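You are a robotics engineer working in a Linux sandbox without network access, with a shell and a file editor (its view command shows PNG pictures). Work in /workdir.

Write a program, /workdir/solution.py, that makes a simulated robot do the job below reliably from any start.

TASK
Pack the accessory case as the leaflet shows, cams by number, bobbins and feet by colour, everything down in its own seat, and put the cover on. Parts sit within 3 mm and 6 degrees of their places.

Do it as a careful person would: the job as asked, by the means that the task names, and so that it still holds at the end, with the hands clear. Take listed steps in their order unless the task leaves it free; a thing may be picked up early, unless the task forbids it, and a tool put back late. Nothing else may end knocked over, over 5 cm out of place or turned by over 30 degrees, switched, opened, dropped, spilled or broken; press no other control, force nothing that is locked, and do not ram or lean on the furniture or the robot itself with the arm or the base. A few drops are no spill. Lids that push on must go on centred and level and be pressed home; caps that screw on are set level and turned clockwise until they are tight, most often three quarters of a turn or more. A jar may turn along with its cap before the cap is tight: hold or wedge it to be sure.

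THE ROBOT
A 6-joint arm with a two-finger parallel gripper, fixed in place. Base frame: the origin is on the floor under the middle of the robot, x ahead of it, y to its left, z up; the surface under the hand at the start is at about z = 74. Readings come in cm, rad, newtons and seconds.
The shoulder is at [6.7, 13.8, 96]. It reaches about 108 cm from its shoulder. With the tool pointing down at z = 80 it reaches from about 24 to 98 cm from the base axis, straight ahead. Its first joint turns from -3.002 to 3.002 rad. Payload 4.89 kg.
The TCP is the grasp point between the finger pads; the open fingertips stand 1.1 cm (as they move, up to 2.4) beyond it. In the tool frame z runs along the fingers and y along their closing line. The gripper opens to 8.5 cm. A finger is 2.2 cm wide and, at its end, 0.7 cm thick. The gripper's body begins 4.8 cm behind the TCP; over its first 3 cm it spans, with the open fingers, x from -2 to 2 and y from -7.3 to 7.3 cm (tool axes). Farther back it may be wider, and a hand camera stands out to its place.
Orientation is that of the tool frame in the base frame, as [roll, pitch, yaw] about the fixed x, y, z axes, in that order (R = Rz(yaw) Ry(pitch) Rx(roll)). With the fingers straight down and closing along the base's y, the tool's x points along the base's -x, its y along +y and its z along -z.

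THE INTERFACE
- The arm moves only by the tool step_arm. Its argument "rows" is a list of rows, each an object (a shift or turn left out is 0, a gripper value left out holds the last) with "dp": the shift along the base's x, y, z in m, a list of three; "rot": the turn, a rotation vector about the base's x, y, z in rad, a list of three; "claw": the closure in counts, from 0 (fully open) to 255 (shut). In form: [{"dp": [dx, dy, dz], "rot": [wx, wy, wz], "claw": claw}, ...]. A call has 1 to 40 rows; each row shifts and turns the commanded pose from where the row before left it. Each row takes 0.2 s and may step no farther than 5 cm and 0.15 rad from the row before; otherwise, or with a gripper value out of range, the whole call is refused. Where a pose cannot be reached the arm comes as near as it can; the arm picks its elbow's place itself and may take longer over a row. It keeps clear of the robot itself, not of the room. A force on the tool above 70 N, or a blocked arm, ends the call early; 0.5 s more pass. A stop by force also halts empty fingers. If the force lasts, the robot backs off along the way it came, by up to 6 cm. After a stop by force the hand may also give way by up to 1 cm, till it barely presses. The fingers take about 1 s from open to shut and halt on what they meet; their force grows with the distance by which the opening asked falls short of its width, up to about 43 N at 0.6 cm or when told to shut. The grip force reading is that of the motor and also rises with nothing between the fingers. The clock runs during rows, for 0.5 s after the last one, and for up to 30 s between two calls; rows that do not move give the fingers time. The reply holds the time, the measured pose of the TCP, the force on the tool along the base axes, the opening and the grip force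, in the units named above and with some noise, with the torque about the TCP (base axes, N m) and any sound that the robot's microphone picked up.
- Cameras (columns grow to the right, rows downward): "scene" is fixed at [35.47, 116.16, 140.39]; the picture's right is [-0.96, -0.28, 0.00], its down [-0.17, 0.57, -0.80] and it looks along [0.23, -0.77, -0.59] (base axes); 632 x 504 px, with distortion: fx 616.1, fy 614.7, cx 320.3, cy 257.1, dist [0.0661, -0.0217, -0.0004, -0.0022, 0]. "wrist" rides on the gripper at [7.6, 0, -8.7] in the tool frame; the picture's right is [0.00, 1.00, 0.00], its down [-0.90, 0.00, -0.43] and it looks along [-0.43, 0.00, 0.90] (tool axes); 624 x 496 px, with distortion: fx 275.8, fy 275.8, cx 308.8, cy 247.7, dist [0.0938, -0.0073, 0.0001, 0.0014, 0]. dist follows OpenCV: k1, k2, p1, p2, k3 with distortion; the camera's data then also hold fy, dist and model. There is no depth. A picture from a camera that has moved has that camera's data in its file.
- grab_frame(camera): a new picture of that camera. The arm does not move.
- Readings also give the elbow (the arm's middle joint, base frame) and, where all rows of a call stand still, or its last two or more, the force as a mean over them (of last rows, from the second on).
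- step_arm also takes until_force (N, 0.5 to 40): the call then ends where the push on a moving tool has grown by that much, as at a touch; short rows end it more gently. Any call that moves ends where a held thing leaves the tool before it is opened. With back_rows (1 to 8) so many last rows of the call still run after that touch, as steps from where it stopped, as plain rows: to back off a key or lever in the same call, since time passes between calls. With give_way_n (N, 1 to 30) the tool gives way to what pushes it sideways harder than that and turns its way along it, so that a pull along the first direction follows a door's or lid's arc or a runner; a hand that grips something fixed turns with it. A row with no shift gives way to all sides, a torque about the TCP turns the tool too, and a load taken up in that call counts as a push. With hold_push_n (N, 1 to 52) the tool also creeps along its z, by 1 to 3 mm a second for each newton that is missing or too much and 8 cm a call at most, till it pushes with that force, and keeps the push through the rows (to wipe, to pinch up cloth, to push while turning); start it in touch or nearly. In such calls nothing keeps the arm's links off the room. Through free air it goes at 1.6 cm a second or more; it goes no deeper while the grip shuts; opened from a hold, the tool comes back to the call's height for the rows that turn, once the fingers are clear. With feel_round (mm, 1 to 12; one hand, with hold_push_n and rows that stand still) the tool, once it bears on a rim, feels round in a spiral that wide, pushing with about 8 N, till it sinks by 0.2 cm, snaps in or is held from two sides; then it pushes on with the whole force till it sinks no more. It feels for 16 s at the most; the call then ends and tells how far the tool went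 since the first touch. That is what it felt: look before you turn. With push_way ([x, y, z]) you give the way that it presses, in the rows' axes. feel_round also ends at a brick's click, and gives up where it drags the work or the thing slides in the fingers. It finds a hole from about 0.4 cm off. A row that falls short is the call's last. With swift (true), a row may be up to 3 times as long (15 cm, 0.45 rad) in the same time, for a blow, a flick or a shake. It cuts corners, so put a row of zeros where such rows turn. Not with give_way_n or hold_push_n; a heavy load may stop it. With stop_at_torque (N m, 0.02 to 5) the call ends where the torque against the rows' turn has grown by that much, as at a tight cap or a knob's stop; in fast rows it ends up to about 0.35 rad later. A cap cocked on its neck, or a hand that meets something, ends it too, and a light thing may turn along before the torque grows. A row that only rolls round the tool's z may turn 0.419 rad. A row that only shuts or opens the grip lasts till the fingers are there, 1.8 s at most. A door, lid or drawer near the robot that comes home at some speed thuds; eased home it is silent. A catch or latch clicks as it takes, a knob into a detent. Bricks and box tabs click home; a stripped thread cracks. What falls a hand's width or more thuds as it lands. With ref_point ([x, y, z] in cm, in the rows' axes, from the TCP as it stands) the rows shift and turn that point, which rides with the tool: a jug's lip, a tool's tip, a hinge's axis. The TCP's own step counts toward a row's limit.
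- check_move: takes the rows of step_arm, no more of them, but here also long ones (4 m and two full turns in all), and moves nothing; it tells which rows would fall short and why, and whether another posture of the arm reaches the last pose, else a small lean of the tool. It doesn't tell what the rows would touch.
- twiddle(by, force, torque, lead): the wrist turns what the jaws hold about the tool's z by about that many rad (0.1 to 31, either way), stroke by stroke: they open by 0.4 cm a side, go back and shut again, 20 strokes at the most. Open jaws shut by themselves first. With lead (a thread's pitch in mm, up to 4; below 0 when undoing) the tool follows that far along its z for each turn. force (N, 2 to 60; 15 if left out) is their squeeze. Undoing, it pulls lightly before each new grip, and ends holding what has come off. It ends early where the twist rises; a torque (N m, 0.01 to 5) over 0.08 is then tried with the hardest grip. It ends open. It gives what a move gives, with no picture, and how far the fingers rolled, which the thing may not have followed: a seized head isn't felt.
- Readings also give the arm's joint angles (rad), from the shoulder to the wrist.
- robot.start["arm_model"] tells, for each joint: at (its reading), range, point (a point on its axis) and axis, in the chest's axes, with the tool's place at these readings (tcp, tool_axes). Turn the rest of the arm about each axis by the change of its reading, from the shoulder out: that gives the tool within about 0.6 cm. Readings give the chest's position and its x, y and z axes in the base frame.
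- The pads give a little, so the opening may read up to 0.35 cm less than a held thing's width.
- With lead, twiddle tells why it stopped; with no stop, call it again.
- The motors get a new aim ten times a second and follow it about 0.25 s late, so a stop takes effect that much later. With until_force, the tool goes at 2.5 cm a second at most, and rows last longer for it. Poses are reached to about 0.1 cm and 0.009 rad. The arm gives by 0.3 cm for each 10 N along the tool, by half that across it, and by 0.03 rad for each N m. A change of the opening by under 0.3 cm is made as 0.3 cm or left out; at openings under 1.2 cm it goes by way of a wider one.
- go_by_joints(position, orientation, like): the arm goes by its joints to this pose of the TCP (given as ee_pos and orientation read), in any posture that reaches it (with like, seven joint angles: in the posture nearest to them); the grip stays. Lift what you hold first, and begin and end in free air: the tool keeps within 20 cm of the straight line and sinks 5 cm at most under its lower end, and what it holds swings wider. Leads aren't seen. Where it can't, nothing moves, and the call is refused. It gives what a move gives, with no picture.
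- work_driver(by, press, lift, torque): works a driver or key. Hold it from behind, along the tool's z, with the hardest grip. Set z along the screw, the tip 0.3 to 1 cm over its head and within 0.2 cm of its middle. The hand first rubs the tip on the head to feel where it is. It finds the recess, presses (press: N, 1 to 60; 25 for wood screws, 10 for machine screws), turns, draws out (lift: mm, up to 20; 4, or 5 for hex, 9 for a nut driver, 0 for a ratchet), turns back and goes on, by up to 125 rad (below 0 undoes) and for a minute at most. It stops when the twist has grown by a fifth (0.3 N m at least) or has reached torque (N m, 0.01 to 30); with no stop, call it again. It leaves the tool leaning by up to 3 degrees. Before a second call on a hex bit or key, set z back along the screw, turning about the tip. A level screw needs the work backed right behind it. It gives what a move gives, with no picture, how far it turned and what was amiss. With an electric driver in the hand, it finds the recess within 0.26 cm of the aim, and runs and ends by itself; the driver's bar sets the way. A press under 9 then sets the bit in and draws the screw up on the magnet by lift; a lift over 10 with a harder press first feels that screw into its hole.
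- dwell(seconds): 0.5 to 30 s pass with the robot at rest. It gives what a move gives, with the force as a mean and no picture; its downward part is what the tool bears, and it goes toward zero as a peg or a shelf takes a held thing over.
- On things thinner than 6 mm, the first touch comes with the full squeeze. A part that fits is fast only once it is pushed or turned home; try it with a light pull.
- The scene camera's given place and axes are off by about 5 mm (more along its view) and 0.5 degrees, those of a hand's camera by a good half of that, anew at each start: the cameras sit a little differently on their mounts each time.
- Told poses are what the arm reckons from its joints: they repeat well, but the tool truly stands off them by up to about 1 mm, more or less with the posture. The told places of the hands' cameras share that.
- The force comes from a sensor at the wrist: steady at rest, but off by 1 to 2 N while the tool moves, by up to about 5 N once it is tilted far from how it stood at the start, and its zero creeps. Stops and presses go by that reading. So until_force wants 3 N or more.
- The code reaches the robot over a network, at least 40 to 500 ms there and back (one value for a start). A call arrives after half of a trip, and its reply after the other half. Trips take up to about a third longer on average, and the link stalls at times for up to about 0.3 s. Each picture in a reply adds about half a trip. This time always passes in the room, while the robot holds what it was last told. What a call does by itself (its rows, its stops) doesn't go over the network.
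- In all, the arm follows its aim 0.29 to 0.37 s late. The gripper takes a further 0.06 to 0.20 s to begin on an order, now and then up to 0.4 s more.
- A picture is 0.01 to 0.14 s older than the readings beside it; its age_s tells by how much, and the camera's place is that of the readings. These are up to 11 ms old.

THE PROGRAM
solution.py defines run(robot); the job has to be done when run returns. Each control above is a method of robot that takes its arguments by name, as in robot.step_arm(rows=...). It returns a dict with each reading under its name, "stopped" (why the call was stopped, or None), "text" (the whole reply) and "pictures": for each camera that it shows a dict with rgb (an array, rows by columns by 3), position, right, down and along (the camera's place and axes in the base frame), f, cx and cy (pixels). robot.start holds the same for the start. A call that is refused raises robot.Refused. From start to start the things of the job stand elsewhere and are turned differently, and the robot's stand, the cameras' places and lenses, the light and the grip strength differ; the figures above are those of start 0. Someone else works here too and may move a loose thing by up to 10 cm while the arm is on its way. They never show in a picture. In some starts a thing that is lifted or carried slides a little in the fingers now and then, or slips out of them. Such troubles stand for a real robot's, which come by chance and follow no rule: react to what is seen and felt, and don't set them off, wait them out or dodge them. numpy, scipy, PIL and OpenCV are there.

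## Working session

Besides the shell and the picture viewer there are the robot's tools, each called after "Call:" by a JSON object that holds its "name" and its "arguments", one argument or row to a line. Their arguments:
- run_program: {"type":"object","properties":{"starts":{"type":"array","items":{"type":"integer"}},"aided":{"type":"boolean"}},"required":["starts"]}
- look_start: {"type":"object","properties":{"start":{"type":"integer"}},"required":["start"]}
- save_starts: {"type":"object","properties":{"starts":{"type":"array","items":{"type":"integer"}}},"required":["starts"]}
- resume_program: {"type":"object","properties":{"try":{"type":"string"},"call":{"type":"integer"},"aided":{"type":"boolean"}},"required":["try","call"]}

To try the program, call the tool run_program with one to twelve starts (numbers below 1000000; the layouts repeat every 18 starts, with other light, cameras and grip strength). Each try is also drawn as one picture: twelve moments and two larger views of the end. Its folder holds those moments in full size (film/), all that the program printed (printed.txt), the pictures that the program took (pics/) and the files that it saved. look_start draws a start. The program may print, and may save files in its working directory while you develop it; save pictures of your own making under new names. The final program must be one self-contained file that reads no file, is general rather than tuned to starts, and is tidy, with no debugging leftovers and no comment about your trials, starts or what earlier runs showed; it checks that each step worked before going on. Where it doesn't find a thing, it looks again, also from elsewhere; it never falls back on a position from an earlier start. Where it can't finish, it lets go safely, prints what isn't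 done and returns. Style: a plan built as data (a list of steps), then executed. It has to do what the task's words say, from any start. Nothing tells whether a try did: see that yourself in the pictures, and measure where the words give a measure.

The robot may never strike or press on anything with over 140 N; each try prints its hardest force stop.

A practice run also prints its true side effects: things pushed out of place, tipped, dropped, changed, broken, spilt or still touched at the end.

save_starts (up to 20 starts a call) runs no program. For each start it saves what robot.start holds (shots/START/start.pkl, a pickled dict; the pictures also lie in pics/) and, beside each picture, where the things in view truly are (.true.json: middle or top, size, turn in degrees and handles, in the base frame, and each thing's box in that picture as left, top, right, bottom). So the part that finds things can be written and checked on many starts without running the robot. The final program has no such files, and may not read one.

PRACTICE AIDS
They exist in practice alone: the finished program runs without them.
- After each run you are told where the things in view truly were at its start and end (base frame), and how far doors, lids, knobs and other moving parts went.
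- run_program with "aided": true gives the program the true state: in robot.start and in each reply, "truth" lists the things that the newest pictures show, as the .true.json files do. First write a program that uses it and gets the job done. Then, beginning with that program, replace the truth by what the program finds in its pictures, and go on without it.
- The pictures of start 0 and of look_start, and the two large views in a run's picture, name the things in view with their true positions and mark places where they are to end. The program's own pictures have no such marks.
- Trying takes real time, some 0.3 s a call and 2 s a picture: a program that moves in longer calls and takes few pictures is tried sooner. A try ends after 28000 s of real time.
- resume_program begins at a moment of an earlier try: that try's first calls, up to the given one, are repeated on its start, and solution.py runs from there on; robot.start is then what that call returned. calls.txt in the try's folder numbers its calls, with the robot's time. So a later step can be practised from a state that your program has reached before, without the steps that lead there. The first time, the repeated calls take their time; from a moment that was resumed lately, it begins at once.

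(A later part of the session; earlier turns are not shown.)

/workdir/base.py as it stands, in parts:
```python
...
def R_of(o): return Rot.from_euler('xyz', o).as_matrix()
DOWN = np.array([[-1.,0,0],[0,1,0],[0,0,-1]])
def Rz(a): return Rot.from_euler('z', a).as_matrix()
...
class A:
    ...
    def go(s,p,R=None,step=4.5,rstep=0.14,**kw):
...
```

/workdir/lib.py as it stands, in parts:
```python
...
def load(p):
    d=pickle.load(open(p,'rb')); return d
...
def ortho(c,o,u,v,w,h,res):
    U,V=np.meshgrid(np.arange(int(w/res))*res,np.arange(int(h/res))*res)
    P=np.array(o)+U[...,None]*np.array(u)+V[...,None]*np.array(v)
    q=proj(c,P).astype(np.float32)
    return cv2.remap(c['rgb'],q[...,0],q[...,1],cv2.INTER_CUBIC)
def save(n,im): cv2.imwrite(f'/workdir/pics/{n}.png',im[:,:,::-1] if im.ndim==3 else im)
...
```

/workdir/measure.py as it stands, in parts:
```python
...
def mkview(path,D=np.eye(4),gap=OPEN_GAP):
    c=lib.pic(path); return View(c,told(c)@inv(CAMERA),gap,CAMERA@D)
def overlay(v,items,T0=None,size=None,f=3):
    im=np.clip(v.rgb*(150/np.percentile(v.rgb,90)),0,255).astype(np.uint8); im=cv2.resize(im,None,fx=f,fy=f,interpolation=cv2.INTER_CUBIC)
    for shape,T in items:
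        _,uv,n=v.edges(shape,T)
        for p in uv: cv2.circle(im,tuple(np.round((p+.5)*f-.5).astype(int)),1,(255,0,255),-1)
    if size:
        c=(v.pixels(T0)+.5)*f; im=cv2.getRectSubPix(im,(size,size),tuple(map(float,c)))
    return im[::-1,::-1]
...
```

View /workdir/start0/pics/000_scene.png

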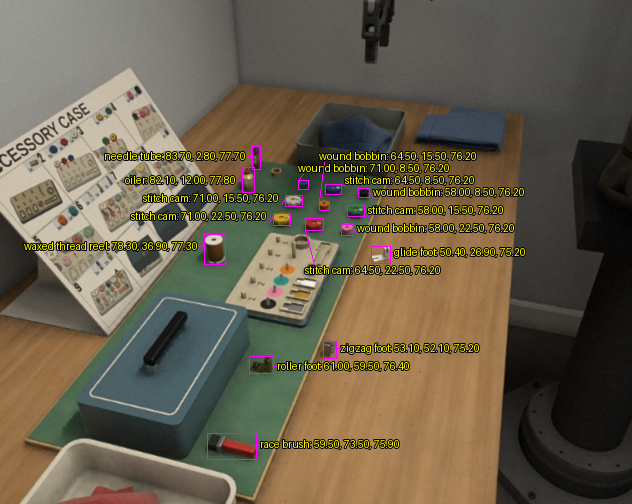

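View /workdir/start0/pics/000_wrist.png

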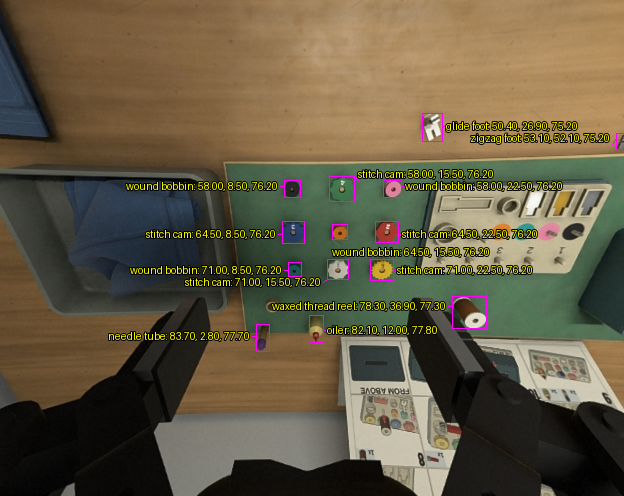

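```bash
cd /workdir && ls shots/0 shots/0/pics runs/005_start0 runs/003_start0 runs/004_start0 pics && python3 -c "
import pickle,json
d=pickle.load(open('shots/0/start.pkl','rb'))
print({k:v for k,v in d.items() if k not in('pictures',)})
print({k:(v if k!='rgb' else v.shape) for k,v in d['pictures']['wrist'].items()})
import glob
for f in glob.glob('shots/0/pics/*scene*.true.json'):
    for t in (lambda j:j if isinstance(j,list) else j.get('things',j))(json.load(open(f))): print(t)
"
```

```text
pics:
leaflet.png
m_scene_0.png
m_scene_1.png
m_scene_2.png
m_wrist_0.png
m_wrist_1.png
m_wrist_2.png
t.png
t2.png

runs/003_start0:
a0.pkl
c0.pkl
c1.pkl
c2.pkl
c3.pkl
calls.txt
film
film.png
l0.pkl
l1.pkl
l2.pkl
l3.pkl
l4.pkl
l5.pkl
l6.pkl
pics
printed.txt
solution.py

runs/004_start0:
c0.pkl
c1.pkl
c10.pkl
c11.pkl
c12.pkl
c13.pkl
c14.pkl
c15.pkl
c2.pkl
c3.pkl
c4.pkl
c5.pkl
c6.pkl
c7.pkl
c8.pkl
c9.pkl
calls.txt
film
film.png
glide0.pkl
glide1.pkl
glide2.pkl
glide3.pkl
glide4.pkl
glide5.pkl
l0.pkl
l1.pkl
l10.pkl
l11.pkl
l2.pkl
l3.pkl
l4.pkl
l5.pkl
l6.pkl
l7.pkl
l8.pkl
l9.pkl
pics
printed.txt
roll0.pkl
roll1.pkl
roll2.pkl
roll3.pkl
roll4.pkl
roll5.pkl
solution.py
zig0.pkl
zig1.pkl
zig2.pkl
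zig3.pkl
zig4.pkl
zig5.pkl

runs/005_start0:
c0.pkl
c1.pkl
c10.pkl
c11.pkl
c12.pkl
c13.pkl
c14.pkl
c15.pkl
c16.pkl
c17.pkl
c18.pkl
c2.pkl
c3.pkl
c4.pkl
c5.pkl
c6.pkl
c7.pkl
c8.pkl
c9.pkl
calls.txt
cams0.pkl
cams1.pkl
cams2.pkl
cams3.pkl
cams4.pkl
cover0.pkl
cover1.pkl
cover2.pkl
cover3.pkl
cover4.pkl
f0.pkl
f100.pkl
f150.pkl
f175.pkl
f200.pkl
f225.pkl
f255.pkl
f50.pkl
film
film.png
lowc0.pkl
lowc1.pkl
lowc2.pkl
oil0.pkl
oil1.pkl
oil2.pkl
oil3.pkl
pics
printed.txt
race0.pkl
race1.pkl
race2.pkl
race3.pkl
race4.pkl
race5.pkl
race6.pkl
reel0.pkl
reel1.pkl
reel2.pkl
reel3.pkl
roll0.pkl
roll1.pkl
roll2.pkl
roll3.pkl
roll4.pkl
roll5.pkl
roll6.pkl
solution.py
tube0.pkl
tube1.pkl
tube2.pkl
tube3.pkl
x.pkl

shots/0:
pics
start.pkl

shots/0/pics:
000_scene.json
000_scene.png
000_scene.true.json
000_wrist.json
000_wrist.png
000_wrist.true.json
{'stopped': None, 'text': 'time: 0.0\nee_pos: [56.36, 10.92, 106.58]\norientation: [3.141, 0.0, -3.142]\ncontact_force: [0.0, 0.0, 0.0]\nwrist_torque: [0.0, 0.0, 0.0]\nfinger_gap: 8.53\ngripper_force: 0.0\njoint angles: [-0.051, 0.031, 0.0, 1.737, 1.768, 1.571, -0.049]\nelbow: [7.4, 0.6, 138.5]\nchest position: [-0.0, 0.03, 96.01]\nchest axes: [[1.0, 0.0004, 0.0], [-0.0004, 1.0, 0.0], [0.0, 0.0, 1.0]]', 'time': 0.0, 'ee_pos': [56.36, 10.92, 106.58], 'orientation': [3.141, 0.0, -3.142], 'contact_force': [0.0, 0.0, 0.0], 'wrist_torque': [0.0, 0.0, 0.0], 'finger_gap': 8.53, 'gripper_force': 0.0, 'joint angles': [-0.051, 0.031, 0.0, 1.737, 1.768, 1.571, -0.049], 'elbow': [7.4, 0.6, 138.5], 'chest position': [-0.0, 0.03, 96.01], 'chest axes': [[1.0, 0.0004, 0.0], [-0.0004, 1.0, 0.0], [0.0, 0.0, 1.0]], 'arm_model': {'at': [-0.04974, 0.03159, 0.0, 1.73748, 1.76872, 1.5708, -0.04939], 'range': [[-2.96706, 2.96706], [-1.65806, 1.95477], [0.0, 0.0], [0.03491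, 2.86234], [-1.15192, 4.76475], [-2.96706, 2.96706], [-3.05433, 3.05433]], 'point': [[6.0, 0.0, 0.0], [6.69, 13.78, 0.0], [6.69, 13.78, 0.0], [7.37, 0.63, 42.48], [45.76, -1.28, 34.76], [46.39, 11.4, 34.76], [56.38, 10.9, 24.76]], 'axis': [[0.0, 0.0, 1.0], [0.0498, 0.9988, 0.0], [0.0, 0.0, 0.0], [0.0498, 0.9988, 0.0], [-0.0498, -0.9988, 0.0], [-0.9988, 0.0498, 0.0003], [-0.0003, 0.0, -1.0]], 'slides': [False, False, False, False, False, False, False], 'tcp': [56.37, 10.9, 10.56], 'tool_axes': [[-1.0, 0.0004, 0.0003], [0.0004, 1.0, 0.0], [-0.0003, 0.0, -1.0]]}}
{'position': array([ 48.81,  10.93, 115.32]), 'right': array([-2.e-04,  1.e+00,  6.e-04]), 'down': array([ 0.9027, -0.    ,  0.4303]), 'along': array([ 4.303e-01,  6.000e-04, -9.027e-01]), 'f': 275.8, 'cx': 308.8, 'cy': 247.7, 'fy': 275.8, 'dist': array([ 0.0938, -0.0073,  0.0001,  0.0014,  0.    ]), 'model': 'radial', 'age_s': 0.031, 'rgb': (496, 624, 3)}
{'name': 'stitch cam', 'centre': [71.0, 15.5, 76.2], 'size': [3.3, 3.3, 0.8], 'yaw': -90.0, 'tilt': 0, 'foot_top_z': [75.8, 76.6], 'box': [285, 195, 302, 206]}
{'name': 'stitch cam', 'centre': [64.5, 22.5, 76.2], 'size': [3.3, 3.3, 0.8], 'yaw': -90.0, 'tilt': 0, 'foot_top_z': [75.8, 76.6], 'box': [305, 218, 323, 230]}
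{'name': 'stitch cam', 'centre': [64.5, 8.5, 76.2], 'size': [3.3, 3.3, 0.8], 'yaw': -90.0, 'tilt': 0, 'foot_top_z': [75.8, 76.6], 'box': [325, 184, 341, 194]}
{'name': 'stitch cam', 'centre': [58.0, 15.5, 76.2], 'size': [3.3, 3.3, 0.8], 'yaw': -90.0, 'tilt': 0, 'foot_top_z': [75.8, 76.6], 'box': [347, 205, 364, 216]}
{'name': 'stitch cam', 'centre': [71.0, 22.5, 76.2], 'size': [3.3, 3.3, 0.8], 'yaw': -90.0, 'tilt': 0, 'foot_top_z': [75.8, 76.6], 'box': [273, 213, 290, 225]}
{'name': 'wound bobbin', 'centre': [58.0, 8.5, 76.2], 'size': [2.1, 2.1, 1.1], 'yaw': -90.0, 'tilt': 0, 'foot_top_z': [75.7, 76.8], 'box': [358, 188, 369, 197]}
{'name': 'wound bobbin', 'centre': [58.0, 22.5, 76.2], 'size': [2.1, 2.1, 1.1], 'yaw': -90.0, 'tilt': 0, 'foot_top_z': [75.7, 76.8], 'box': [341, 224, 353, 235]}
{'name': 'wound bobbin', 'centre': [71.0, 8.5, 76.2], 'size': [2.1, 2.1, 1.1], 'yaw': -90.0, 'tilt': 0, 'foot_top_z': [75.7, 76.8], 'box': [298, 180, 308, 189]}
{'name': 'wound bobbin', 'centre': [64.5, 15.5, 76.2], 'size': [2.1, 2.1, 1.1], 'yaw': -90.0, 'tilt': 0, 'foot_top_z': [75.7, 76.8], 'box': [319, 201, 329, 210]}
{'name': 'zigzag foot', 'centre': [53.1, 52.1, 75.2], 'size': [1.6, 3.1, 2.4], 'yaw': 3.0, 'tilt': 0, 'foot_top_z': [74.0, 76.4], 'box': [323, 341, 336, 358]}
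{'name': 'roller foot', 'centre': [61.0, 59.5, 76.4], 'size': [1.6, 3.1, 2.4], 'yaw': 90.0, 'tilt': 0, 'foot_top_z': [75.2, 77.6], 'box': [249, 356, 273, 373]}
{'name': 'glide foot', 'centre': [50.4, 26.9, 75.2], 'size': [1.6, 3.1, 2.4], 'yaw': 120.0, 'tilt': 0, 'foot_top_z': [74.0, 76.4], 'box': [371, 246, 390, 263]}
{'name': 'waxed thread reel', 'centre': [78.3, 36.9, 77.3], 'size': [3.0, 3.0, 4.2], 'yaw': 149.0, 'tilt': 0, 'foot_top_z': [75.2, 79.4], 'box': [204, 234, 225, 264]}
{'name': 'oiler', 'centre': [82.1, 12.0, 77.8], 'size': [2.4, 2.4, 5.2], 'yaw': 130.0, 'tilt': 0, 'foot_top_z': [75.2, 80.4], 'box': [242, 167, 254, 192]}
{'name': 'needle tube', 'centre': [83.7, 2.8, 77.7], 'size': [1.5, 1.5, 5.0], 'yaw': 132.0, 'tilt': 0, 'foot_top_z': [75.2, 80.2], 'box': [252, 146, 260, 169]}
{'name': 'race brush', 'centre': [59.5, 73.5, 75.9], 'size': [6.0, 1.6, 1.4], 'yaw': 0.0, 'tilt': 0, 'foot_top_z': [75.2, 76.6], 'box': [207, 433, 256, 459]}
```

View /workdir/pics/leaflet.png

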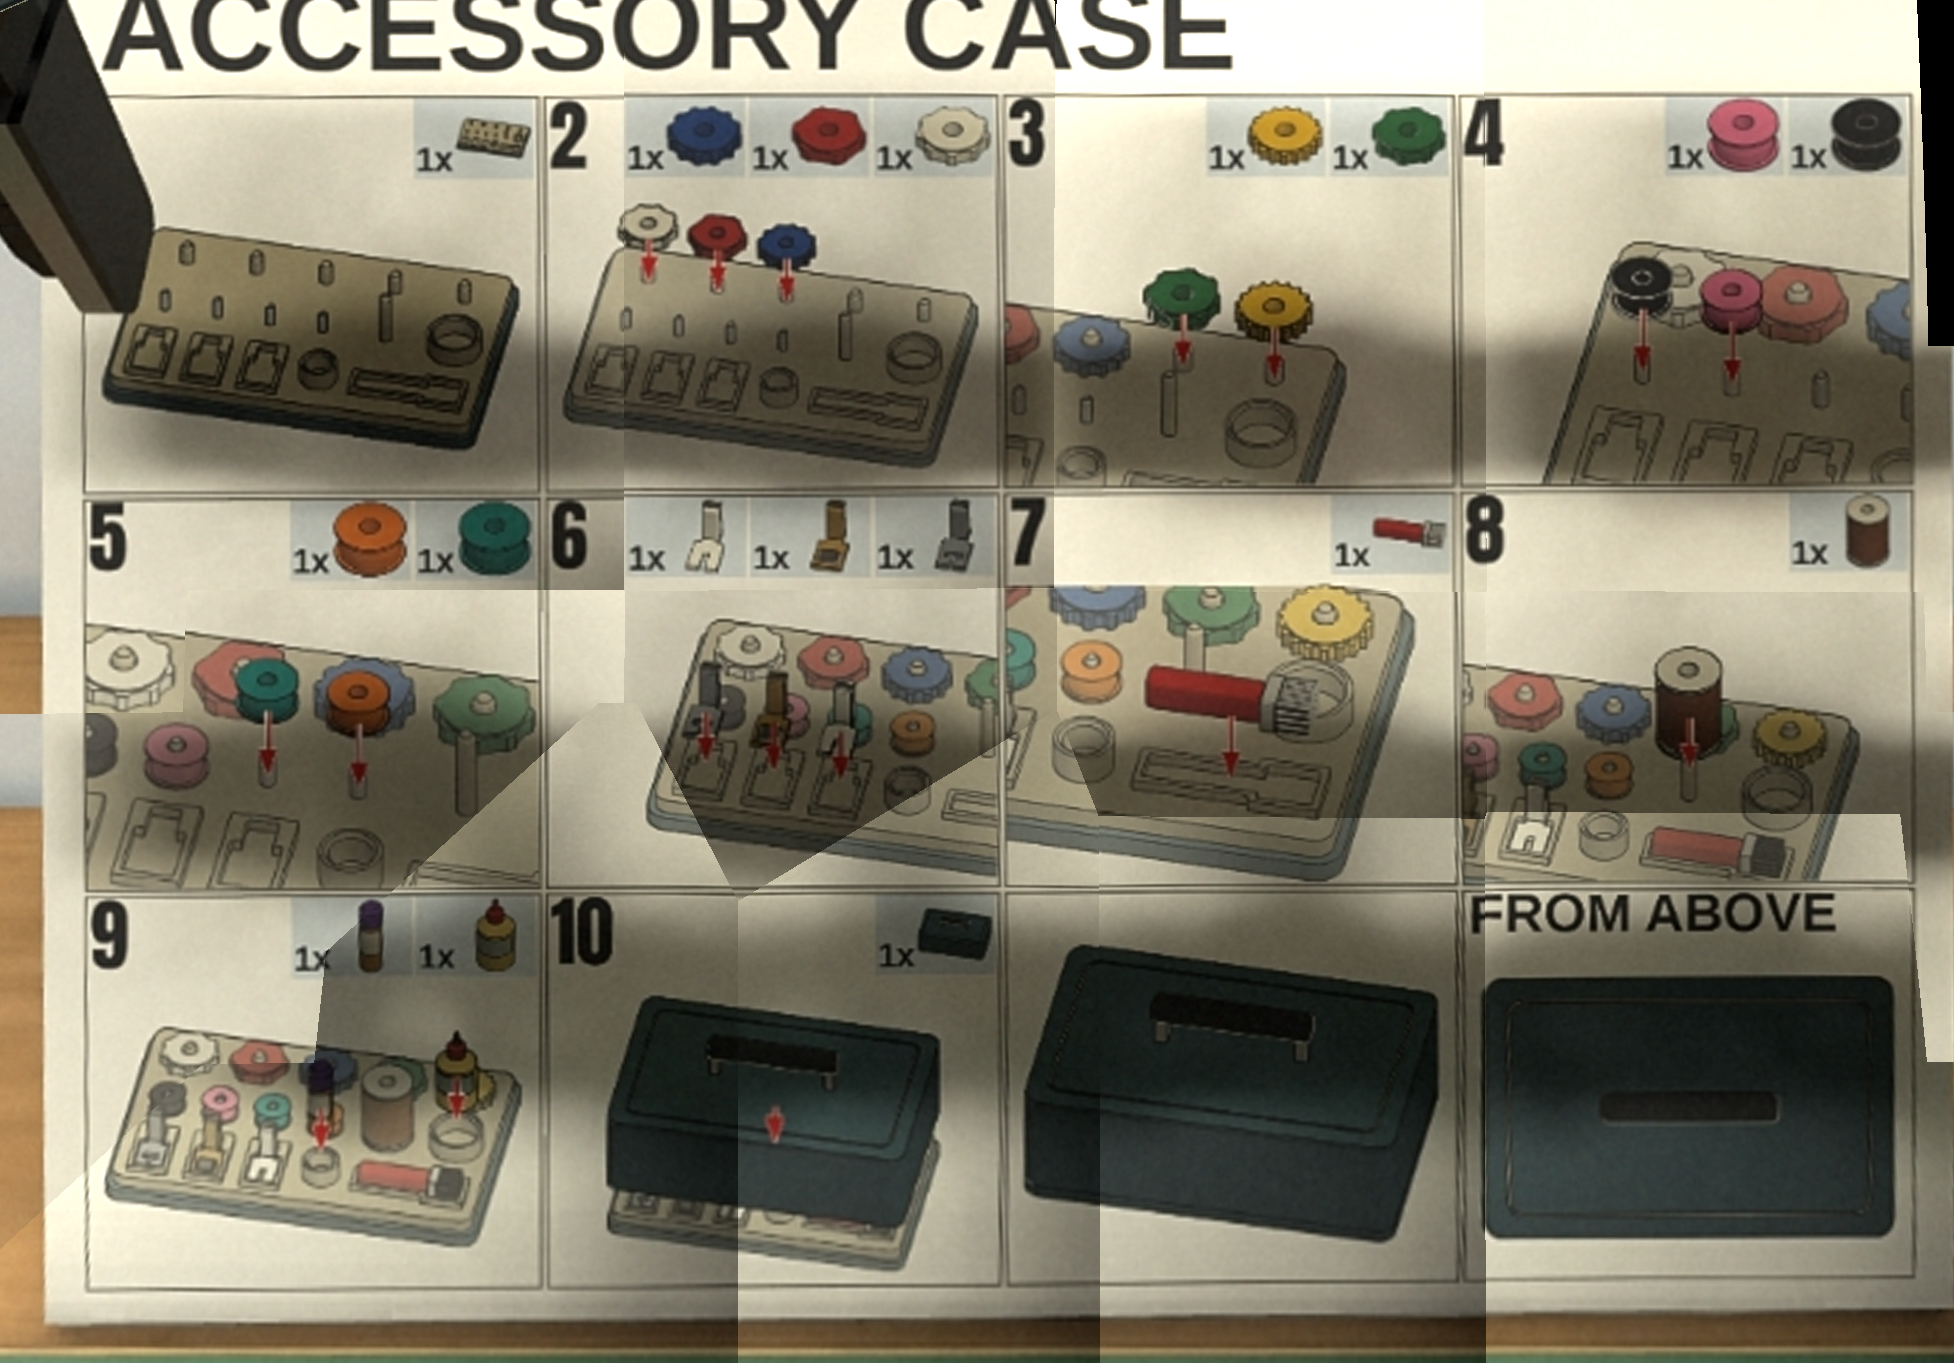

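```bash
cd /workdir && cat > /tmp/m.py <<'E'
import sys; sys.path.insert(0,'/workdir')
from measure import *
import pickle
P,T,D=pickle.load(open('tray5.pkl','rb'))
rows=[]
for run,name,n,c in [('004','glide',6,(50.4,26.9,75.2)),('004','zig',6,(53.1,52.1,75.2)),('005','roll',6,(61,59.5,76.4)),('005','race',6,(59.5,73.5,75.9))]:
    r=[]
    for k in range(n):
        v=mkview(f'runs/{run}_start0/{name}{k}.pkl',D)
        cc=np.array(c)
        r.append(cv2.resize(overlay(v,[],cc,420 if name=='race' else 300,3),(250,250)))
    rows.append(np.hstack(r))
lib.save('t',np.vstack(rows))
E
python3 /tmp/m.py
```

```text
(no output)
```

View /workdir/pics/t.png

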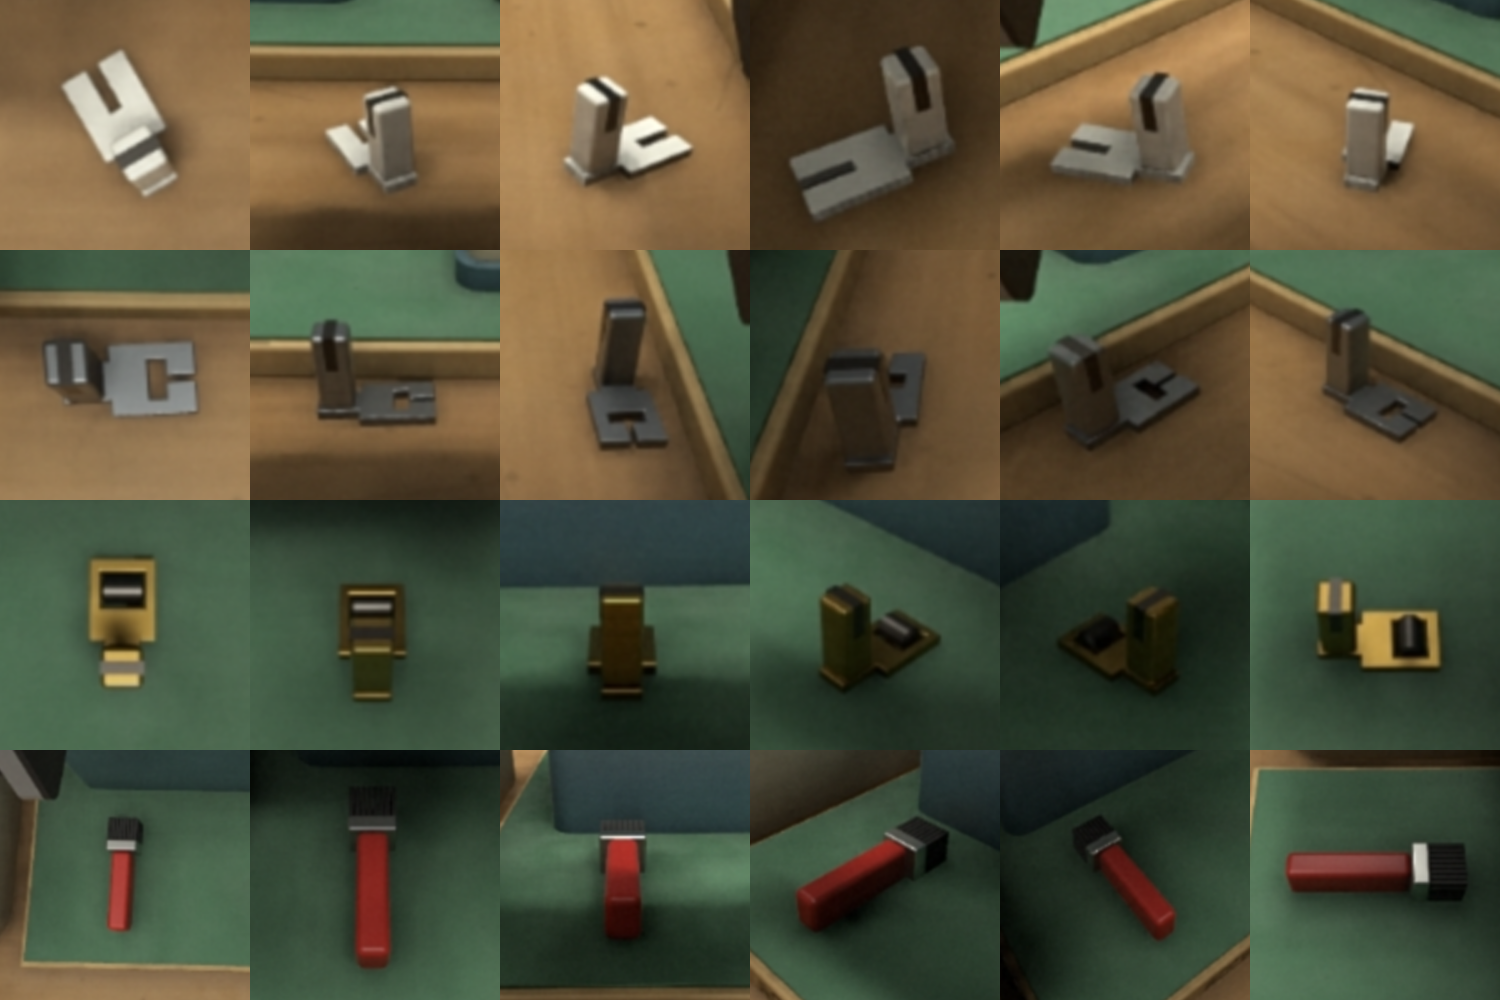

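```bash
cd /workdir && cat > truth.py <<'E'
import json,glob,numpy as np
def things(s):
    out={}
    for cam in ('scene','wrist'):
        j=json.load(open(f'/workdir/shots/{s}/pics/000_{cam}.true.json'))
        for t in (j if isinstance(j,list) else j.get('things',j)):
            out[(t['name'],tuple(t['centre']))]=t
    return list(out.values())
if __name__=='__main__':
    for s in range(18):
        T=things(s); g=[t['centre'] for t in T if t['name'] in('stitch cam','wound bobbin')]
        g=np.array(g); c=(g.min(0)+g.max(0))/2
        print(s,'grid',c[:2],len(g),' | '.join('%s %.0f,%.0f,%.1f y%d%s'%(t['name'].split()[0][:4]+t['name'].split()[-1][:1],*t['centre'],t['yaw'],' T%d'%t['tilt'] if t['tilt'] else '') for t in T if t['name'] not in('stitch cam','wound bobbin')))
E
python3 truth.py; cat runs/007_start0/calls.txt | head -20; tail -30 runs/007_start0/printed.txt
```

```text
0 grid [64.5 15.5] 9 zigzf 53,52,75.2 y3 | rollf 61,60,76.4 y90 | glidf 50,27,75.2 y120 | waxer 78,37,77.3 y149 | oileo 82,12,77.8 y130 | needt 84,3,77.7 y132 | raceb 60,74,75.9 y0
1 grid [74.5 -4.5] 9 zigzf 62,26,74.6 y122 T99 | rollf 66,47,76.4 y87 | glidf 62,31,75.2 y-48 | waxer 92,-0,77.3 y41 | oileo 86,-5,77.8 y150 | needt 95,-14,77.7 y-11 | raceb 71,44,75.9 y-93
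2 grid [59.5  5.5] 9 zigzf 45,38,75.2 y8 | rollf 48,26,75.2 y-137 | glidf 52,66,76.4 y-143 | waxer 75,25,77.3 y39 | oileo 77,0,77.8 y-12 | needt 79,-7,77.7 y131 | raceb 45,42,74.7 y174
3 grid [74.5 10.5] 9 zigzf 71,54,76.4 y-36 | rollf 69,48,76.4 y-7 | glidf 62,45,75.2 y58 | waxer 88,29,77.3 y8 | oileo 94,6,77.8 y77 | needt 78,-0,77.7 y-61 | raceb 68,71,75.9 y56
4 grid [64.5 10.5] 9 zigzf 62,63,76.4 y134 | rollf 55,41,76.4 y29 | glidf 52,30,75.2 y110 | waxer 76,39,77.3 y40 | oileo 88,9,75.2 y-88 T89 | needt 69,-4,77.7 y101 | raceb 57,68,75.9 y171
5 grid [64.5 15.5] 9 zigzf 52,54,75.2 y-70 | rollf 56,69,76.4 y89 | glidf 50,35,75.2 y41 | waxer 79,26,77.3 y113 | oileo 82,7,77.8 y159 | needt 83,12,77.7 y-154 | raceb 58,59,75.9 y24
6 grid [74.5 10.5] 9 zigzf 61,49,75.2 y81 | rollf 68,62,76.4 y-49 | glidf 62,40,75.2 y146 | waxer 92,24,77.3 y-60 | oileo 78,-3,77.8 y-99 | needt 98,10,74.7 y-91 T90 | raceb 68,71,75.9 y36
7 grid [69.5 10.5] 9 zigzf 56,27,75.5 y101 T93 | rollf 63,48,76.4 y-3 | glidf 57,51,75.2 y165 | waxer 85,30,77.3 y58 | oileo 86,3,77.8 y-54 | needt 79,0,77.7 y58 | raceb 62,68,75.9 y72
8 grid [59.5 15.5] 9 zigzf 43,47,75.2 y-174 | rollf 44,40,75.2 y1 | glidf 51,72,76.4 y-177 | waxer 71,32,77.3 y41 | oileo 79,4,77.8 y157 | needt 59,2,77.7 y-95 | raceb 47,56,74.7 y74 T90
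9 grid [69.5  5.5] 9 zigzf 66,50,76.4 y-54 | rollf 64,57,76.4 y-90 | glidf 58,34,75.2 y-99 | waxer 87,19,77.3 y-126 | oileo 90,-2,77.8 y-14 | needt 85,6,77.7 y-92 | raceb 64,63,75.9 y56
10 grid [74.5  5.5] 9 zigzf 62,31,74.6 y-163 T99 | rollf 58,28,75.2 y-67 | glidf 61,15,75.2 y-10 | waxer 92,39,77.3 y-2 | oileo 77,-8,77.8 y0 | needt 89,5,77.7 y-173 | raceb 66,59,75.9 y96
11 grid [74.5  0.5] 9 zigzf 61,36,75.2 y52 | rollf 71,49,76.4 y0 | glidf 63,30,75.2 y-173 | waxer 89,33,77.3 y-77 | oileo 78,-14,77.8 y-40 | needt 92,-2,77.7 y34 | raceb 70,40,75.9 y-43
12 grid [79.5  0.5] 9 zigzf 76,45,76.4 y59 | rollf 73,54,76.4 y-54 | glidf 66,32,75.2 y-121 | waxer 96,20,77.3 y-136 | oileo 99,-2,77.8 y107 | needt 79,-12,77.7 y94 | raceb 71,60,75.9 y-155
13 grid [79.5  0.5] 9 zigzf 76,41,76.4 y94 | rollf 74,52,76.4 y-90 | glidf 65,41,75.2 y137 | waxer 97,37,77.3 y-54 | oileo 91,-1,77.8 y-178 | needt 96,-1,77.7 y-90 | raceb 74,61,75.9 y13
14 grid [74.5  0.5] 9 zigzf 67,43,76.4 y-105 | rollf 68,48,76.4 y-138 | glidf 67,62,76.4 y91 | waxer 88,17,77.3 y-49 | oileo 88,-4,77.8 y-90 | needt 91,0,77.7 y139 | raceb 70,58,75.9 y0
15 grid [74.5  5.5] 9 zigzf 61,40,75.2 y-141 | rollf 70,50,76.4 y90 | glidf 60,30,75.2 y-7 | waxer 91,16,77.3 y-179 | oileo 92,4,77.8 y-70 | needt 86,-2,77.7 y31 | raceb 65,56,75.9 y7
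16 grid [64.5 -4.5] 9 zigzf 52,34,75.2 y-17 | rollf 60,57,76.4 y-73 | glidf 50,8,75.2 y-81 | waxer 77,3,77.3 y83 | oileo 73,-16,77.8 y138 | needt 64,-17,77.7 y-162 | raceb 57,50,75.9 y-121
17 grid [64.5  0.5] 9 zigzf 50,39,75.2 y83 | rollf 53,22,74.6 y-13 T99 | glidf 50,26,75.2 y-119 | waxer 81,7,77.3 y-132 | oileo 74,-12,77.8 y-100 | needt 83,-17,76.5 y29 | raceb 60,56,75.9 y111
1 1.6 s step_arm
2 3.6 s step_arm
3 7.0 s step_arm
4 8.2 s step_arm
5 9.4 s step_arm
6 10.6 s step_arm
7 12.2 s step_arm
8 13.4 s step_arm
9 15.6 s step_arm
10 17.4 s step_arm
11 21.0 s step_arm
12 21.4 s grab_frame
13 23.7 s step_arm
14 24.9 s step_arm
15 26.1 s step_arm
16 29.2 s step_arm
17 31.0 s step_arm
18 32.4 s step_arm
19 32.7 s grab_frame
20 34.4 s step_arm
in 79.36 29.2 [68.75, 47.34, 79.88] [-0.5, -0.3, 0.2] 3.32 20.8 stopped in row 11: the force on the tool changed by as much as was asked; the commanded pose now lies on the row's line, as far along as the tool got
open 31.0 [68.75, 47.34, 79.89] [-0.2, -0.3, 0.4] 3.93 0.0 None
   err [-0.7   0.85 -0.4 ] [-2.   1.6  3.2]   err [-0.2  -0.45  1.  ] [ 2.   0.4 -4.8]   err [ 0.7  -0.25 -0.3 ] [1.  1.6 5.2]   err [-0.5   0.55  0.2 ] [ 2.   0.4 -4.8]
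   err [-0.5   0.55 -0.2 ] [ 2.   0.4 -4.8]   err [-0.2  -0.55 -0.3 ] [-7.  -1.6  5.2]
grip 44.6 [64.57, 22.62, 78.4] [-0.3, -0.4, 0.4] 3.32 23.6 None
   err [-0.2  -0.45 -0.4 ] [-7.  -1.6  5.2]
lift 46.4 [64.48, 22.61, 82.34] [-0.3, -0.2, -0.3] 3.32 23.8 None
over 48.5 [68.7, 43.24, 82.35] [0.0, -0.6, 0.0] 3.32 23.7 None
   err [ 0.4   0.15 -0.1 ] [-0.  -3.6  3.2]   err [ 0.4   0.15 -0.3 ] [-0.  -3.6  3.2]   err [-0.6  -0.55  0.7 ] [-2.   3.6 -5.8]
in 79.36 54.9 [68.8, 43.22, 80.5] [-0.7, 0.2, 0.3] 3.32 23.2 stopped in row 7: the force on the tool changed by as much as was asked; the commanded pose now lies on the row's line, as far along as the tool got
open 56.2 [68.81, 43.22, 80.52] [-0.2, -0.1, 0.4] 3.93 0.0 None
   err [-0.6   0.15  0.3 ] [0.  1.6 4.2]   err [-0.5  -0.15  0.1 ] [ 4.  -0.6  3.2]   err [ 0.6   0.35 -1.1 ] [-5.  -1.6 -8.8]   err [-0.1  -0.95  0.1 ] [ 3.  -0.6  1.2]
   err [ 0.   -0.95  0.5 ] [ 3.  -0.6  0.2]   err [-0.3  -0.05  0.2 ] [ 2.  -0.6  0.2]
grip 70.2 [58.06, 8.54, 78.24] [-1.2, 0.2, 0.1] 2.08 23.3 None
   err [-0.1   0.35  0.2 ] [ 3.  -0.6  0.2]
lift 72.0 [58.0, 8.56, 82.24] [-0.4, -0.2, -0.3] 2.08 23.4 None
over 75.7 [64.43, 47.49, 82.32] [-0.4, -0.1, 0.3] 2.08 23.5 None
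   err [ 0.3   0.65 -0.1 ] [-2.   3.6  2.2]   err [0.3  0.75 1.1 ] [-0.  -5.6  2.2]   err [-0.9  -0.85 -0.6 ] [-4.   5.6  2.2]
in 79.36 83.3 [64.42, 47.73, 80.38] [-1.3, 0.0, 0.0] 2.08 23.4 stopped in row 8: the force on the tool changed by as much as was asked; the commanded pose now lies on the row's line, as far along as the tool got
open 84.7 [64.45, 47.75, 80.46] [-0.2, 0.3, 0.6] 2.73 0.0 None
   err [-0.6  -0.15 -0.7 ] [0.  1.6 0.2]   err [-0.5  -0.35  0.5 ] [ 3.  -0.6  0.2]   err [0.5  0.05 0.1 ] [ 3.  -0.6  0.2]   err [ 0.5   0.05 -0.6 ] [-5.  -3.6 -8.8]
   err [ 0.    0.05 -0.4 ] [-5.  -3.6 -8.8]   err [-0.4   0.05  0.4 ] [ 4.  -0.6  0.2]
grip 98.2 [58.09, 22.55, 78.23] [-0.4, 0.0, 0.5] 2.08 23.4 None
   err [-0.4   0.25  0.3 ] [ 4.  -0.6  0.2]
lift 100.0 [58.03, 22.56, 82.24] [-0.4, -0.1, -0.6] 2.08 23.6 None
over 102.3 [64.42, 44.59, 82.34] [-1.0, -0.4, 0.0] 2.08 23.4 None
   err [-0.2  -0.05 -0.1 ] [ 4.  -0.6  0.2]   err [0.   0.05 0.  ] [ 4.  -0.6  0.2]   err [0.1  0.25 0.1 ] [-9.   5.6  0.2]
in 79.36 110.5 [64.39, 44.54, 79.35] [-0.6, 0.4, 0.4] 2.08 23.9 stopped in row 15: the force on the tool changed by as much as was asked; the commanded pose now lies on the row's line, as far along as the tool got
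open 112.0 [64.49, 44.58, 79.35] [-0.6, -0.2, 0.5] 2.73 0.1 None
[{'name': 'stitch cam', 'centre': [68.7, 47.3, 77.2], 'size': [3.3, 3.3, 0.8], 'yaw': -90.0, 'tilt': 0, 'foot_top_z': [76.8, 77.6]}, {'name': 'stitch cam', 'centre': [68.7, 43.2, 77.2], 'size': [3.3, 3.3, 0.8], 'yaw': -78.0, 'tilt': 0, 'foot_top_z': [76.8, 77.6]}, {'name': 'wound bobbin', 'centre': [64.4, 47.7, 77.3], 'size': [2.1, 2.1, 1.1], 'yaw': -90.0, 'tilt': 0, 'foot_top_z': [76.8, 77.9]}, {'name': 'wound bobbin', 'centre': [64.4, 44.6, 77.3], 'size': [2.1, 2.1, 1.1], 'yaw': -89.0, 'tilt': 0, 'foot_top_z': [76.8, 77.9]}, {'name': 'zigzag foot', 'centre': [53.1, 52.1, 75.2], 'size': [1.6, 3.1, 2.4], 'yaw': 3.0, 'tilt': 0, 'foot_top_z': [74.0, 76.4]}, {'name': 'roller foot', 'centre': [61.0, 59.5, 76.4], 'size': [1.6, 3.1, 2.4], 'yaw': 90.0, 'tilt': 0, 'foot_top_z': [75.2, 77.6]}, {'name': 'race brush', 'centre': [59.5, 73.5, 75.9], 'size': [6.0, 1.6, 1.4], 'yaw': 0.0, 'tilt': 0, 'foot_top_z': [75.2, 76.6]}]
```

```bash
cd /workdir && cat > /tmp/m.py <<'E'
import sys; sys.path.insert(0,'/workdir')
import lib,numpy as np,truth,cv2
ims=[]
for s in range(18):
    d=lib.load(f'shots/{s}/start.pkl')
    T=truth.things(s); g=np.array([t['centre'] for t in T if t['name'] in('stitch cam','wound bobbin')]); c=(g.min(0)+g.max(0))/2
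    im=lib.ortho(d['pictures']['scene'],(c[0]+40,c[1]+100,75.2),(0,-1,0),(-1,0,0),150,70,0.3)
    cv2.putText(im,str(s),(5,20),0,.7,(255,255,0),2)
    ims.append(im)
lib.save('t',np.vstack([np.hstack(ims[i:i+3]) for i in range(0,18,3)]))
E
python3 /tmp/m.py
```

```text
(no output)
```

View /workdir/pics/t.png

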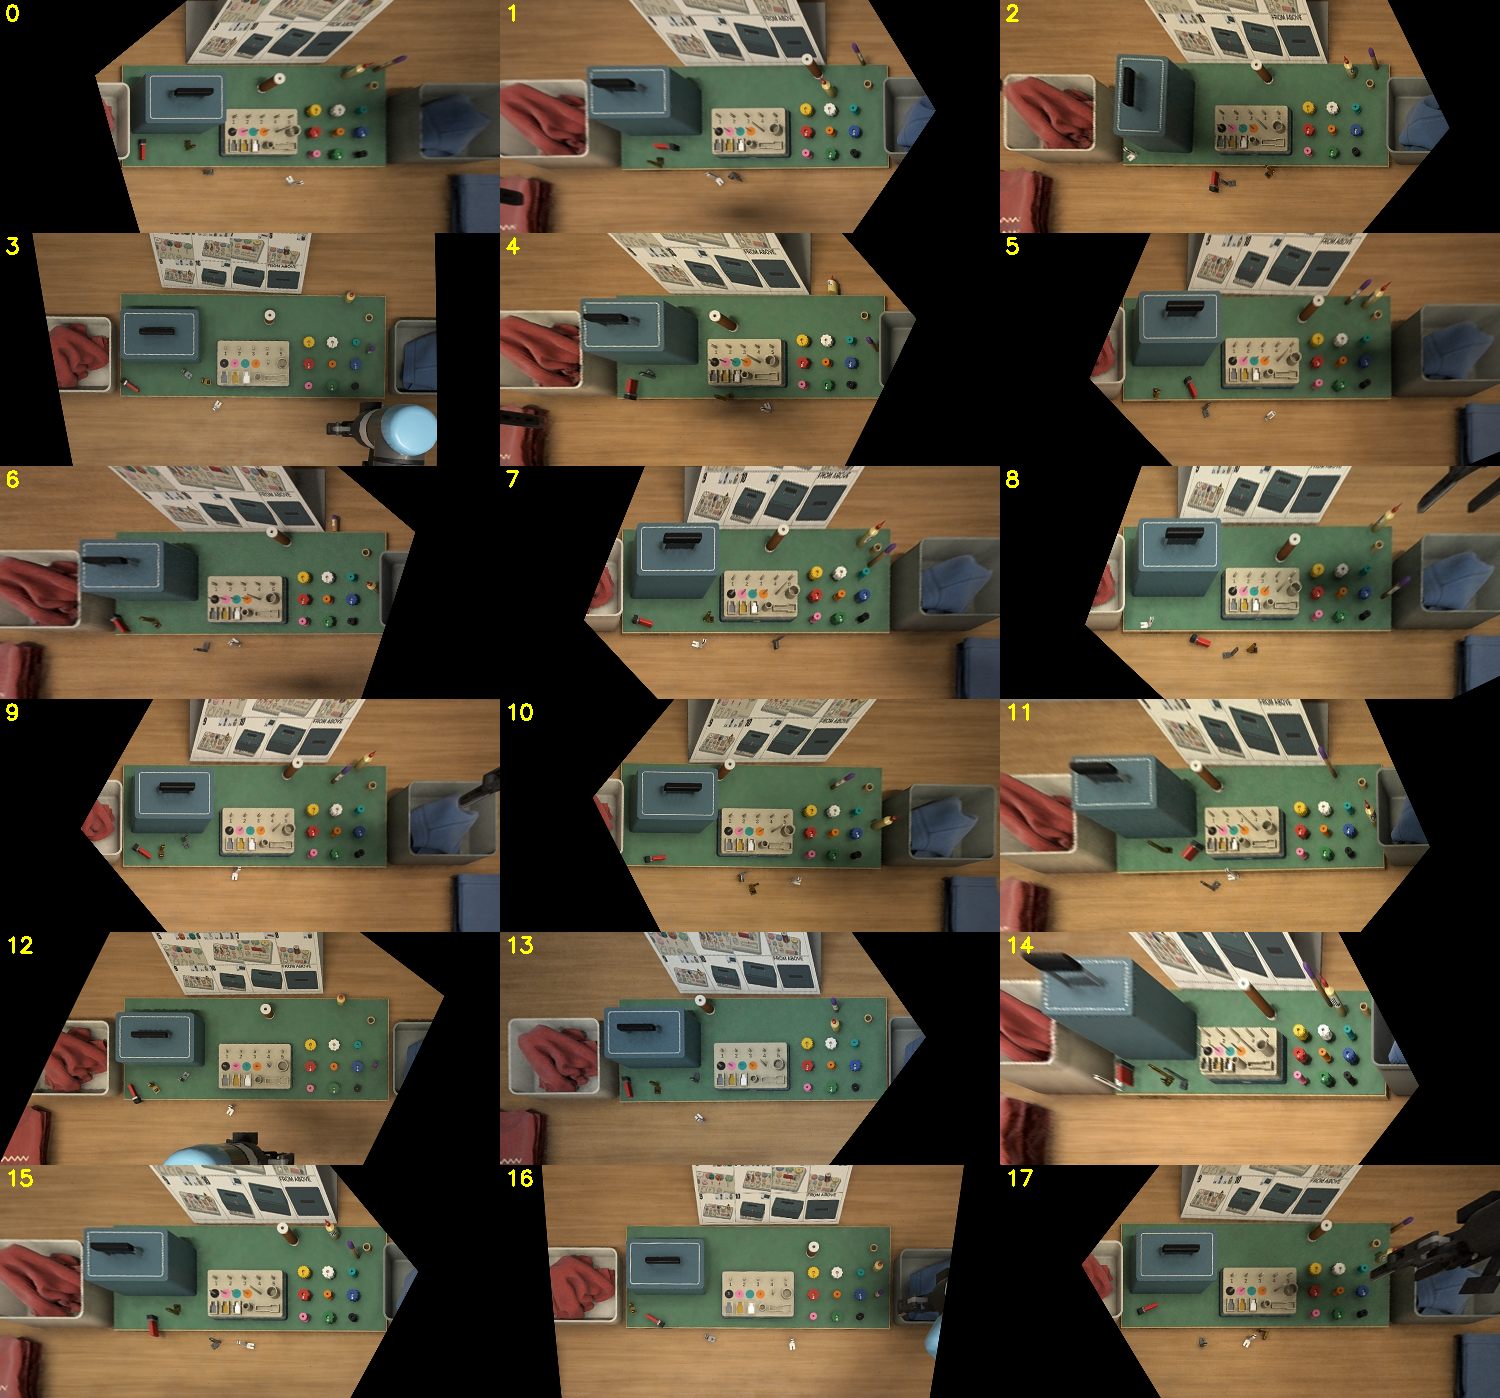

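```bash
cd /workdir && cp base.py solution.py && cat >> solution.py <<'E'

def run(robot):
    a=A(robot); R=Rz(np.pi/2)@DOWN
    a.go([66,40,90],R); a.go([66,40,86],R)
    log=[]
    def st(dp,rot=(0,0,0),n=1,**kw):
        r=robot.step_arm(rows=[{'dp':list(np.array(dp)/100/n),'rot':list(np.array(rot)/n)}]*n,**kw)
        a.p=a.p+dp; a.R=Rot.from_rotvec(rot).as_matrix()@a.R
        e=np.array(r['ee_pos'])-a.p; w=Rot.from_matrix(R_of(r['orientation'])@a.R.T).as_rotvec()
        log.append((a.p.copy(),r))
        print('cmd',(10*(a.p-[66,40,86])).round(2),'got',(10*(np.array(r['ee_pos'])-[66,40,86])).round(1),'err',(e*10).round(1),(w*1000).round(0),r['joint angles'] if 'joint angles' in r else '',r['contact_force'],r['stopped'] or '')
    for k in range(3): st([0,0,0])
    for ax in range(3):
        print('axis',ax)
        for s in (1,-1):
            for k in range(8): st(np.eye(3)[ax]*0.025*s)
    print('down')
    for k in range(8): st([0,0,-.3],n=2)
    print('updown')
    for k in range(4):
        st([0,0,1.5]); st([0,0,-1.5],n=10)
    for k in range(4):
        st([0,0,1.5]); st([0,0,-1.5],n=10,until_force=6)
    pickle.dump(log,open('log.pkl','wb'))
E
```

```text
(no output)
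```

Call:
{"name": "run_program", "arguments": {
  "starts": [0]
}}

```text
start 0: the program ran to its end; ended at 111 s after 77 calls; force stops 0; side effects: none; picture: runs/008_start0/film.png
truly, at the start (base frame, cm): stitch cam middle [71.0, 15.5, 76.2], turned -90.0 degrees; stitch cam middle [64.5, 22.5, 76.2], turned -90.0 degrees; stitch cam middle [64.5, 8.5, 76.2], turned -90.0 degrees; stitch cam middle [58.0, 15.5, 76.2], turned -90.0 degrees; stitch cam middle [71.0, 22.5, 76.2], turned -90.0 degrees; wound bobbin middle [58.0, 8.5, 76.2], turned -90.0 degrees; wound bobbin middle [58.0, 22.5, 76.2], turned -90.0 degrees; wound bobbin middle [71.0, 8.5, 76.2], turned -90.0 degrees; wound bobbin middle [64.5, 15.5, 76.2], turned -90.0 degrees; zigzag foot middle [53.1, 52.1, 75.2], turned 3.0 degrees; roller foot middle [61.0, 59.5, 76.4], turned 90.0 degrees; glide foot middle [50.4, 26.9, 75.2], turned 120.0 degrees; waxed thread reel middle [78.3, 36.9, 77.3], turned 149.0 degrees; oiler middle [82.1, 12.0, 77.8], turned 130.0 degrees; needle tube middle [83.7, 2.8, 77.7], turned 132.0 degrees; race brush middle [59.5, 73.5, 75.9], turned 0.0 degrees
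truly, at the end (base frame, cm): stitch cam middle [64.5, 22.5, 76.2], turned -90.0 degrees; stitch cam middle [64.5, 8.5, 76.2], turned -90.0 degrees; stitch cam middle [58.0, 15.5, 76.2], turned -90.0 degrees; stitch cam middle [71.0, 22.5, 76.2], turned -90.0 degrees; wound bobbin middle [58.0, 8.5, 76.2], turned -90.0 degrees; wound bobbin middle [58.0, 22.5, 76.2], turned -90.0 degrees; wound bobbin middle [71.0, 8.5, 76.2], turned -90.0 degrees; wound bobbin middle [64.5, 15.5, 76.2], turned -90.0 degrees; zigzag foot middle [53.1, 52.1, 75.2], turned 3.0 degrees; roller foot middle [61.0, 59.5, 76.4], turned 90.0 degrees; glide foot middle [50.4, 26.9, 75.2], turned 120.0 degrees; waxed thread reel middle [78.3, 36.9, 77.3], turned 149.0 degrees; oiler middle [82.1, 12.0, 77.8], turned 130.0 degrees; race brush middle [59.5, 73.5, 75.9], turned 0.0 degrees; accessory case cover middle [71.5, 65.5, 80.0], turned -90.0 degrees; accessory case base middle [64.5, 39.0, 77.7], turned -90.0 degrees
17, 1.573, -1.169] [-0.1, -0.3, 0.2] 
cmd [  0.   0. -24.] got [ -0.1  -0.7 -23.5] err [-0.1 -0.7  0.5] [-2.  1. -0.] [0.401, 0.703, 0.0, 1.421, 2.122, 1.573, -1.169] [-0.2, -0.1, 0.2] 
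updown
cmd [ 0.  0. -9.] got [-0.2 -0.6 -8.8] err [-0.2 -0.6  0.2] [-2.  1. -0.] [0.401, 0.684, 0.0, 1.41, 2.094, 1.573, -1.169] [-0.3, -0.5, -0.3] 
cmd [  0.   0. -24.] got [  0.2  -0.5 -24.1] err [ 0.2 -0.5 -0.1] [-2.  1. -0.] [0.401, 0.703, 0.0, 1.421, 2.122, 1.573, -1.169] [-0.2, 0.1, 0.5] 
cmd [ 0.  0. -9.] got [-0.1 -0.8 -9.2] err [-0.1 -0.8 -0.2] [-2.  1. -0.] [0.401, 0.686, 0.0, 1.41, 2.094, 1.573, -1.169] [-0.3, -0.4, -0.9] 
cmd [  0.   0. -24.] got [ -0.7  -0.8 -23.8] err [-0.7 -0.8  0.2] [-2.  1. -0.] [0.401, 0.702, 0.0, 1.424, 2.124, 1.573, -1.169] [-0.3, -0.1, 0.6] 
cmd [ 0.  0. -9.] got [ 0.2 -0.7 -8.8] err [ 0.2 -0.7  0.2] [-2.  1. -0.] [0.401, 0.684, 0.0, 1.408, 2.093, 1.573, -1.169] [-0.2, -0.3, -0.1] 
cmd [  0.   0. -24.] got [ -0.4  -0.8 -23.5] err [-0.4 -0.8  0.5] [-2.  1. -0.] [0.401, 0.702, 0.0, 1.422, 2.124, 1.573, -1.169] [-0.4, 0.1, 0.6] 
cmd [ 0.  0. -9.] got [-0.6 -1.  -8.7] err [-0.6 -1.   0.3] [-2.  1. -0.] [0.401, 0.684, 0.0, 1.412, 2.094, 1.573, -1.169] [-0.7, 0.1, -0.5] 
cmd [  0.   0. -24.] got [  0.   -0.9 -24.4] err [ 0.  -0.9 -0.4] [-2.  1. -0.] [0.4, 0.703, 0.0, 1.422, 2.124, 1.573, -1.169] [-0.7, 0.2, 0.6] 
cmd [ 0.  0. -9.] got [-0.2 -1.  -9.4] err [-0.2 -1.  -0.4] [-2.  1. -0.] [0.4, 0.684, 0.0, 1.412, 2.096, 1.573, -1.169] [-0.5, 0.1, -0.4] 
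cmd [  0.   0. -24.] got [  0.3  -0.8 -23.8] err [ 0.3 -0.8  0.2] [-2.  1. -0.] [0.4, 0.703, 0.0, 1.421, 2.122, 1.573, -1.169] [-0.3, -0.1, 0.4] 
cmd [ 0.  0. -9.] got [-0.1 -0.9 -8.7] err [-0.1 -0.9  0.3] [-2.  1. -0.] [0.4, 0.684, 0.0, 1.41, 2.094, 1.573, -1.169] [-0.5, 0.3, -0.5] 
cmd [  0.   0. -24.] got [  0.   -0.6 -23.9] err [ 0.  -0.6  0.1] [-2.  1. -0.] [0.401, 0.703, 0.0, 1.421, 2.122, 1.573, -1.169] [-0.8, -0.1, 0.5] 
cmd [ 0.  0. -9.] got [-0.1 -0.7 -9. ] err [-0.1 -0.7 -0. ] [-2.  1. -0.] [0.401, 0.684, 0.0, 1.41, 2.094, 1.573, -1.169] [-0.7, -0.1, -0.5] 
cmd [  0.   0. -24.] got [  0.4  -0.6 -23.6] err [ 0.4 -0.6  0.4] [-2.  1. -0.] [0.401, 0.703, 0.0, 1.419, 2.122, 1.573, -1.169] [-0.9, 0.2, 0.2] 
cmd [ 0.  0. -9.] got [ 0.1 -0.6 -8.6] err [ 0.1 -0.6  0.4] [-2.  1. -0.] [0.401, 0.684, 0.0, 1.41, 2.093, 1.573, -1.169] [-0.2, -0.4, -0.4] 
cmd [  0.   0. -24.] got [ -0.9  -0.8 -24.3] err [-0.9 -0.8 -0.3] [-2.  1. -0.] [0.401, 0.702, 0.0, 1.424, 2.126, 1.573, -1.169] [-0.4, 0.0, 0.6]
```

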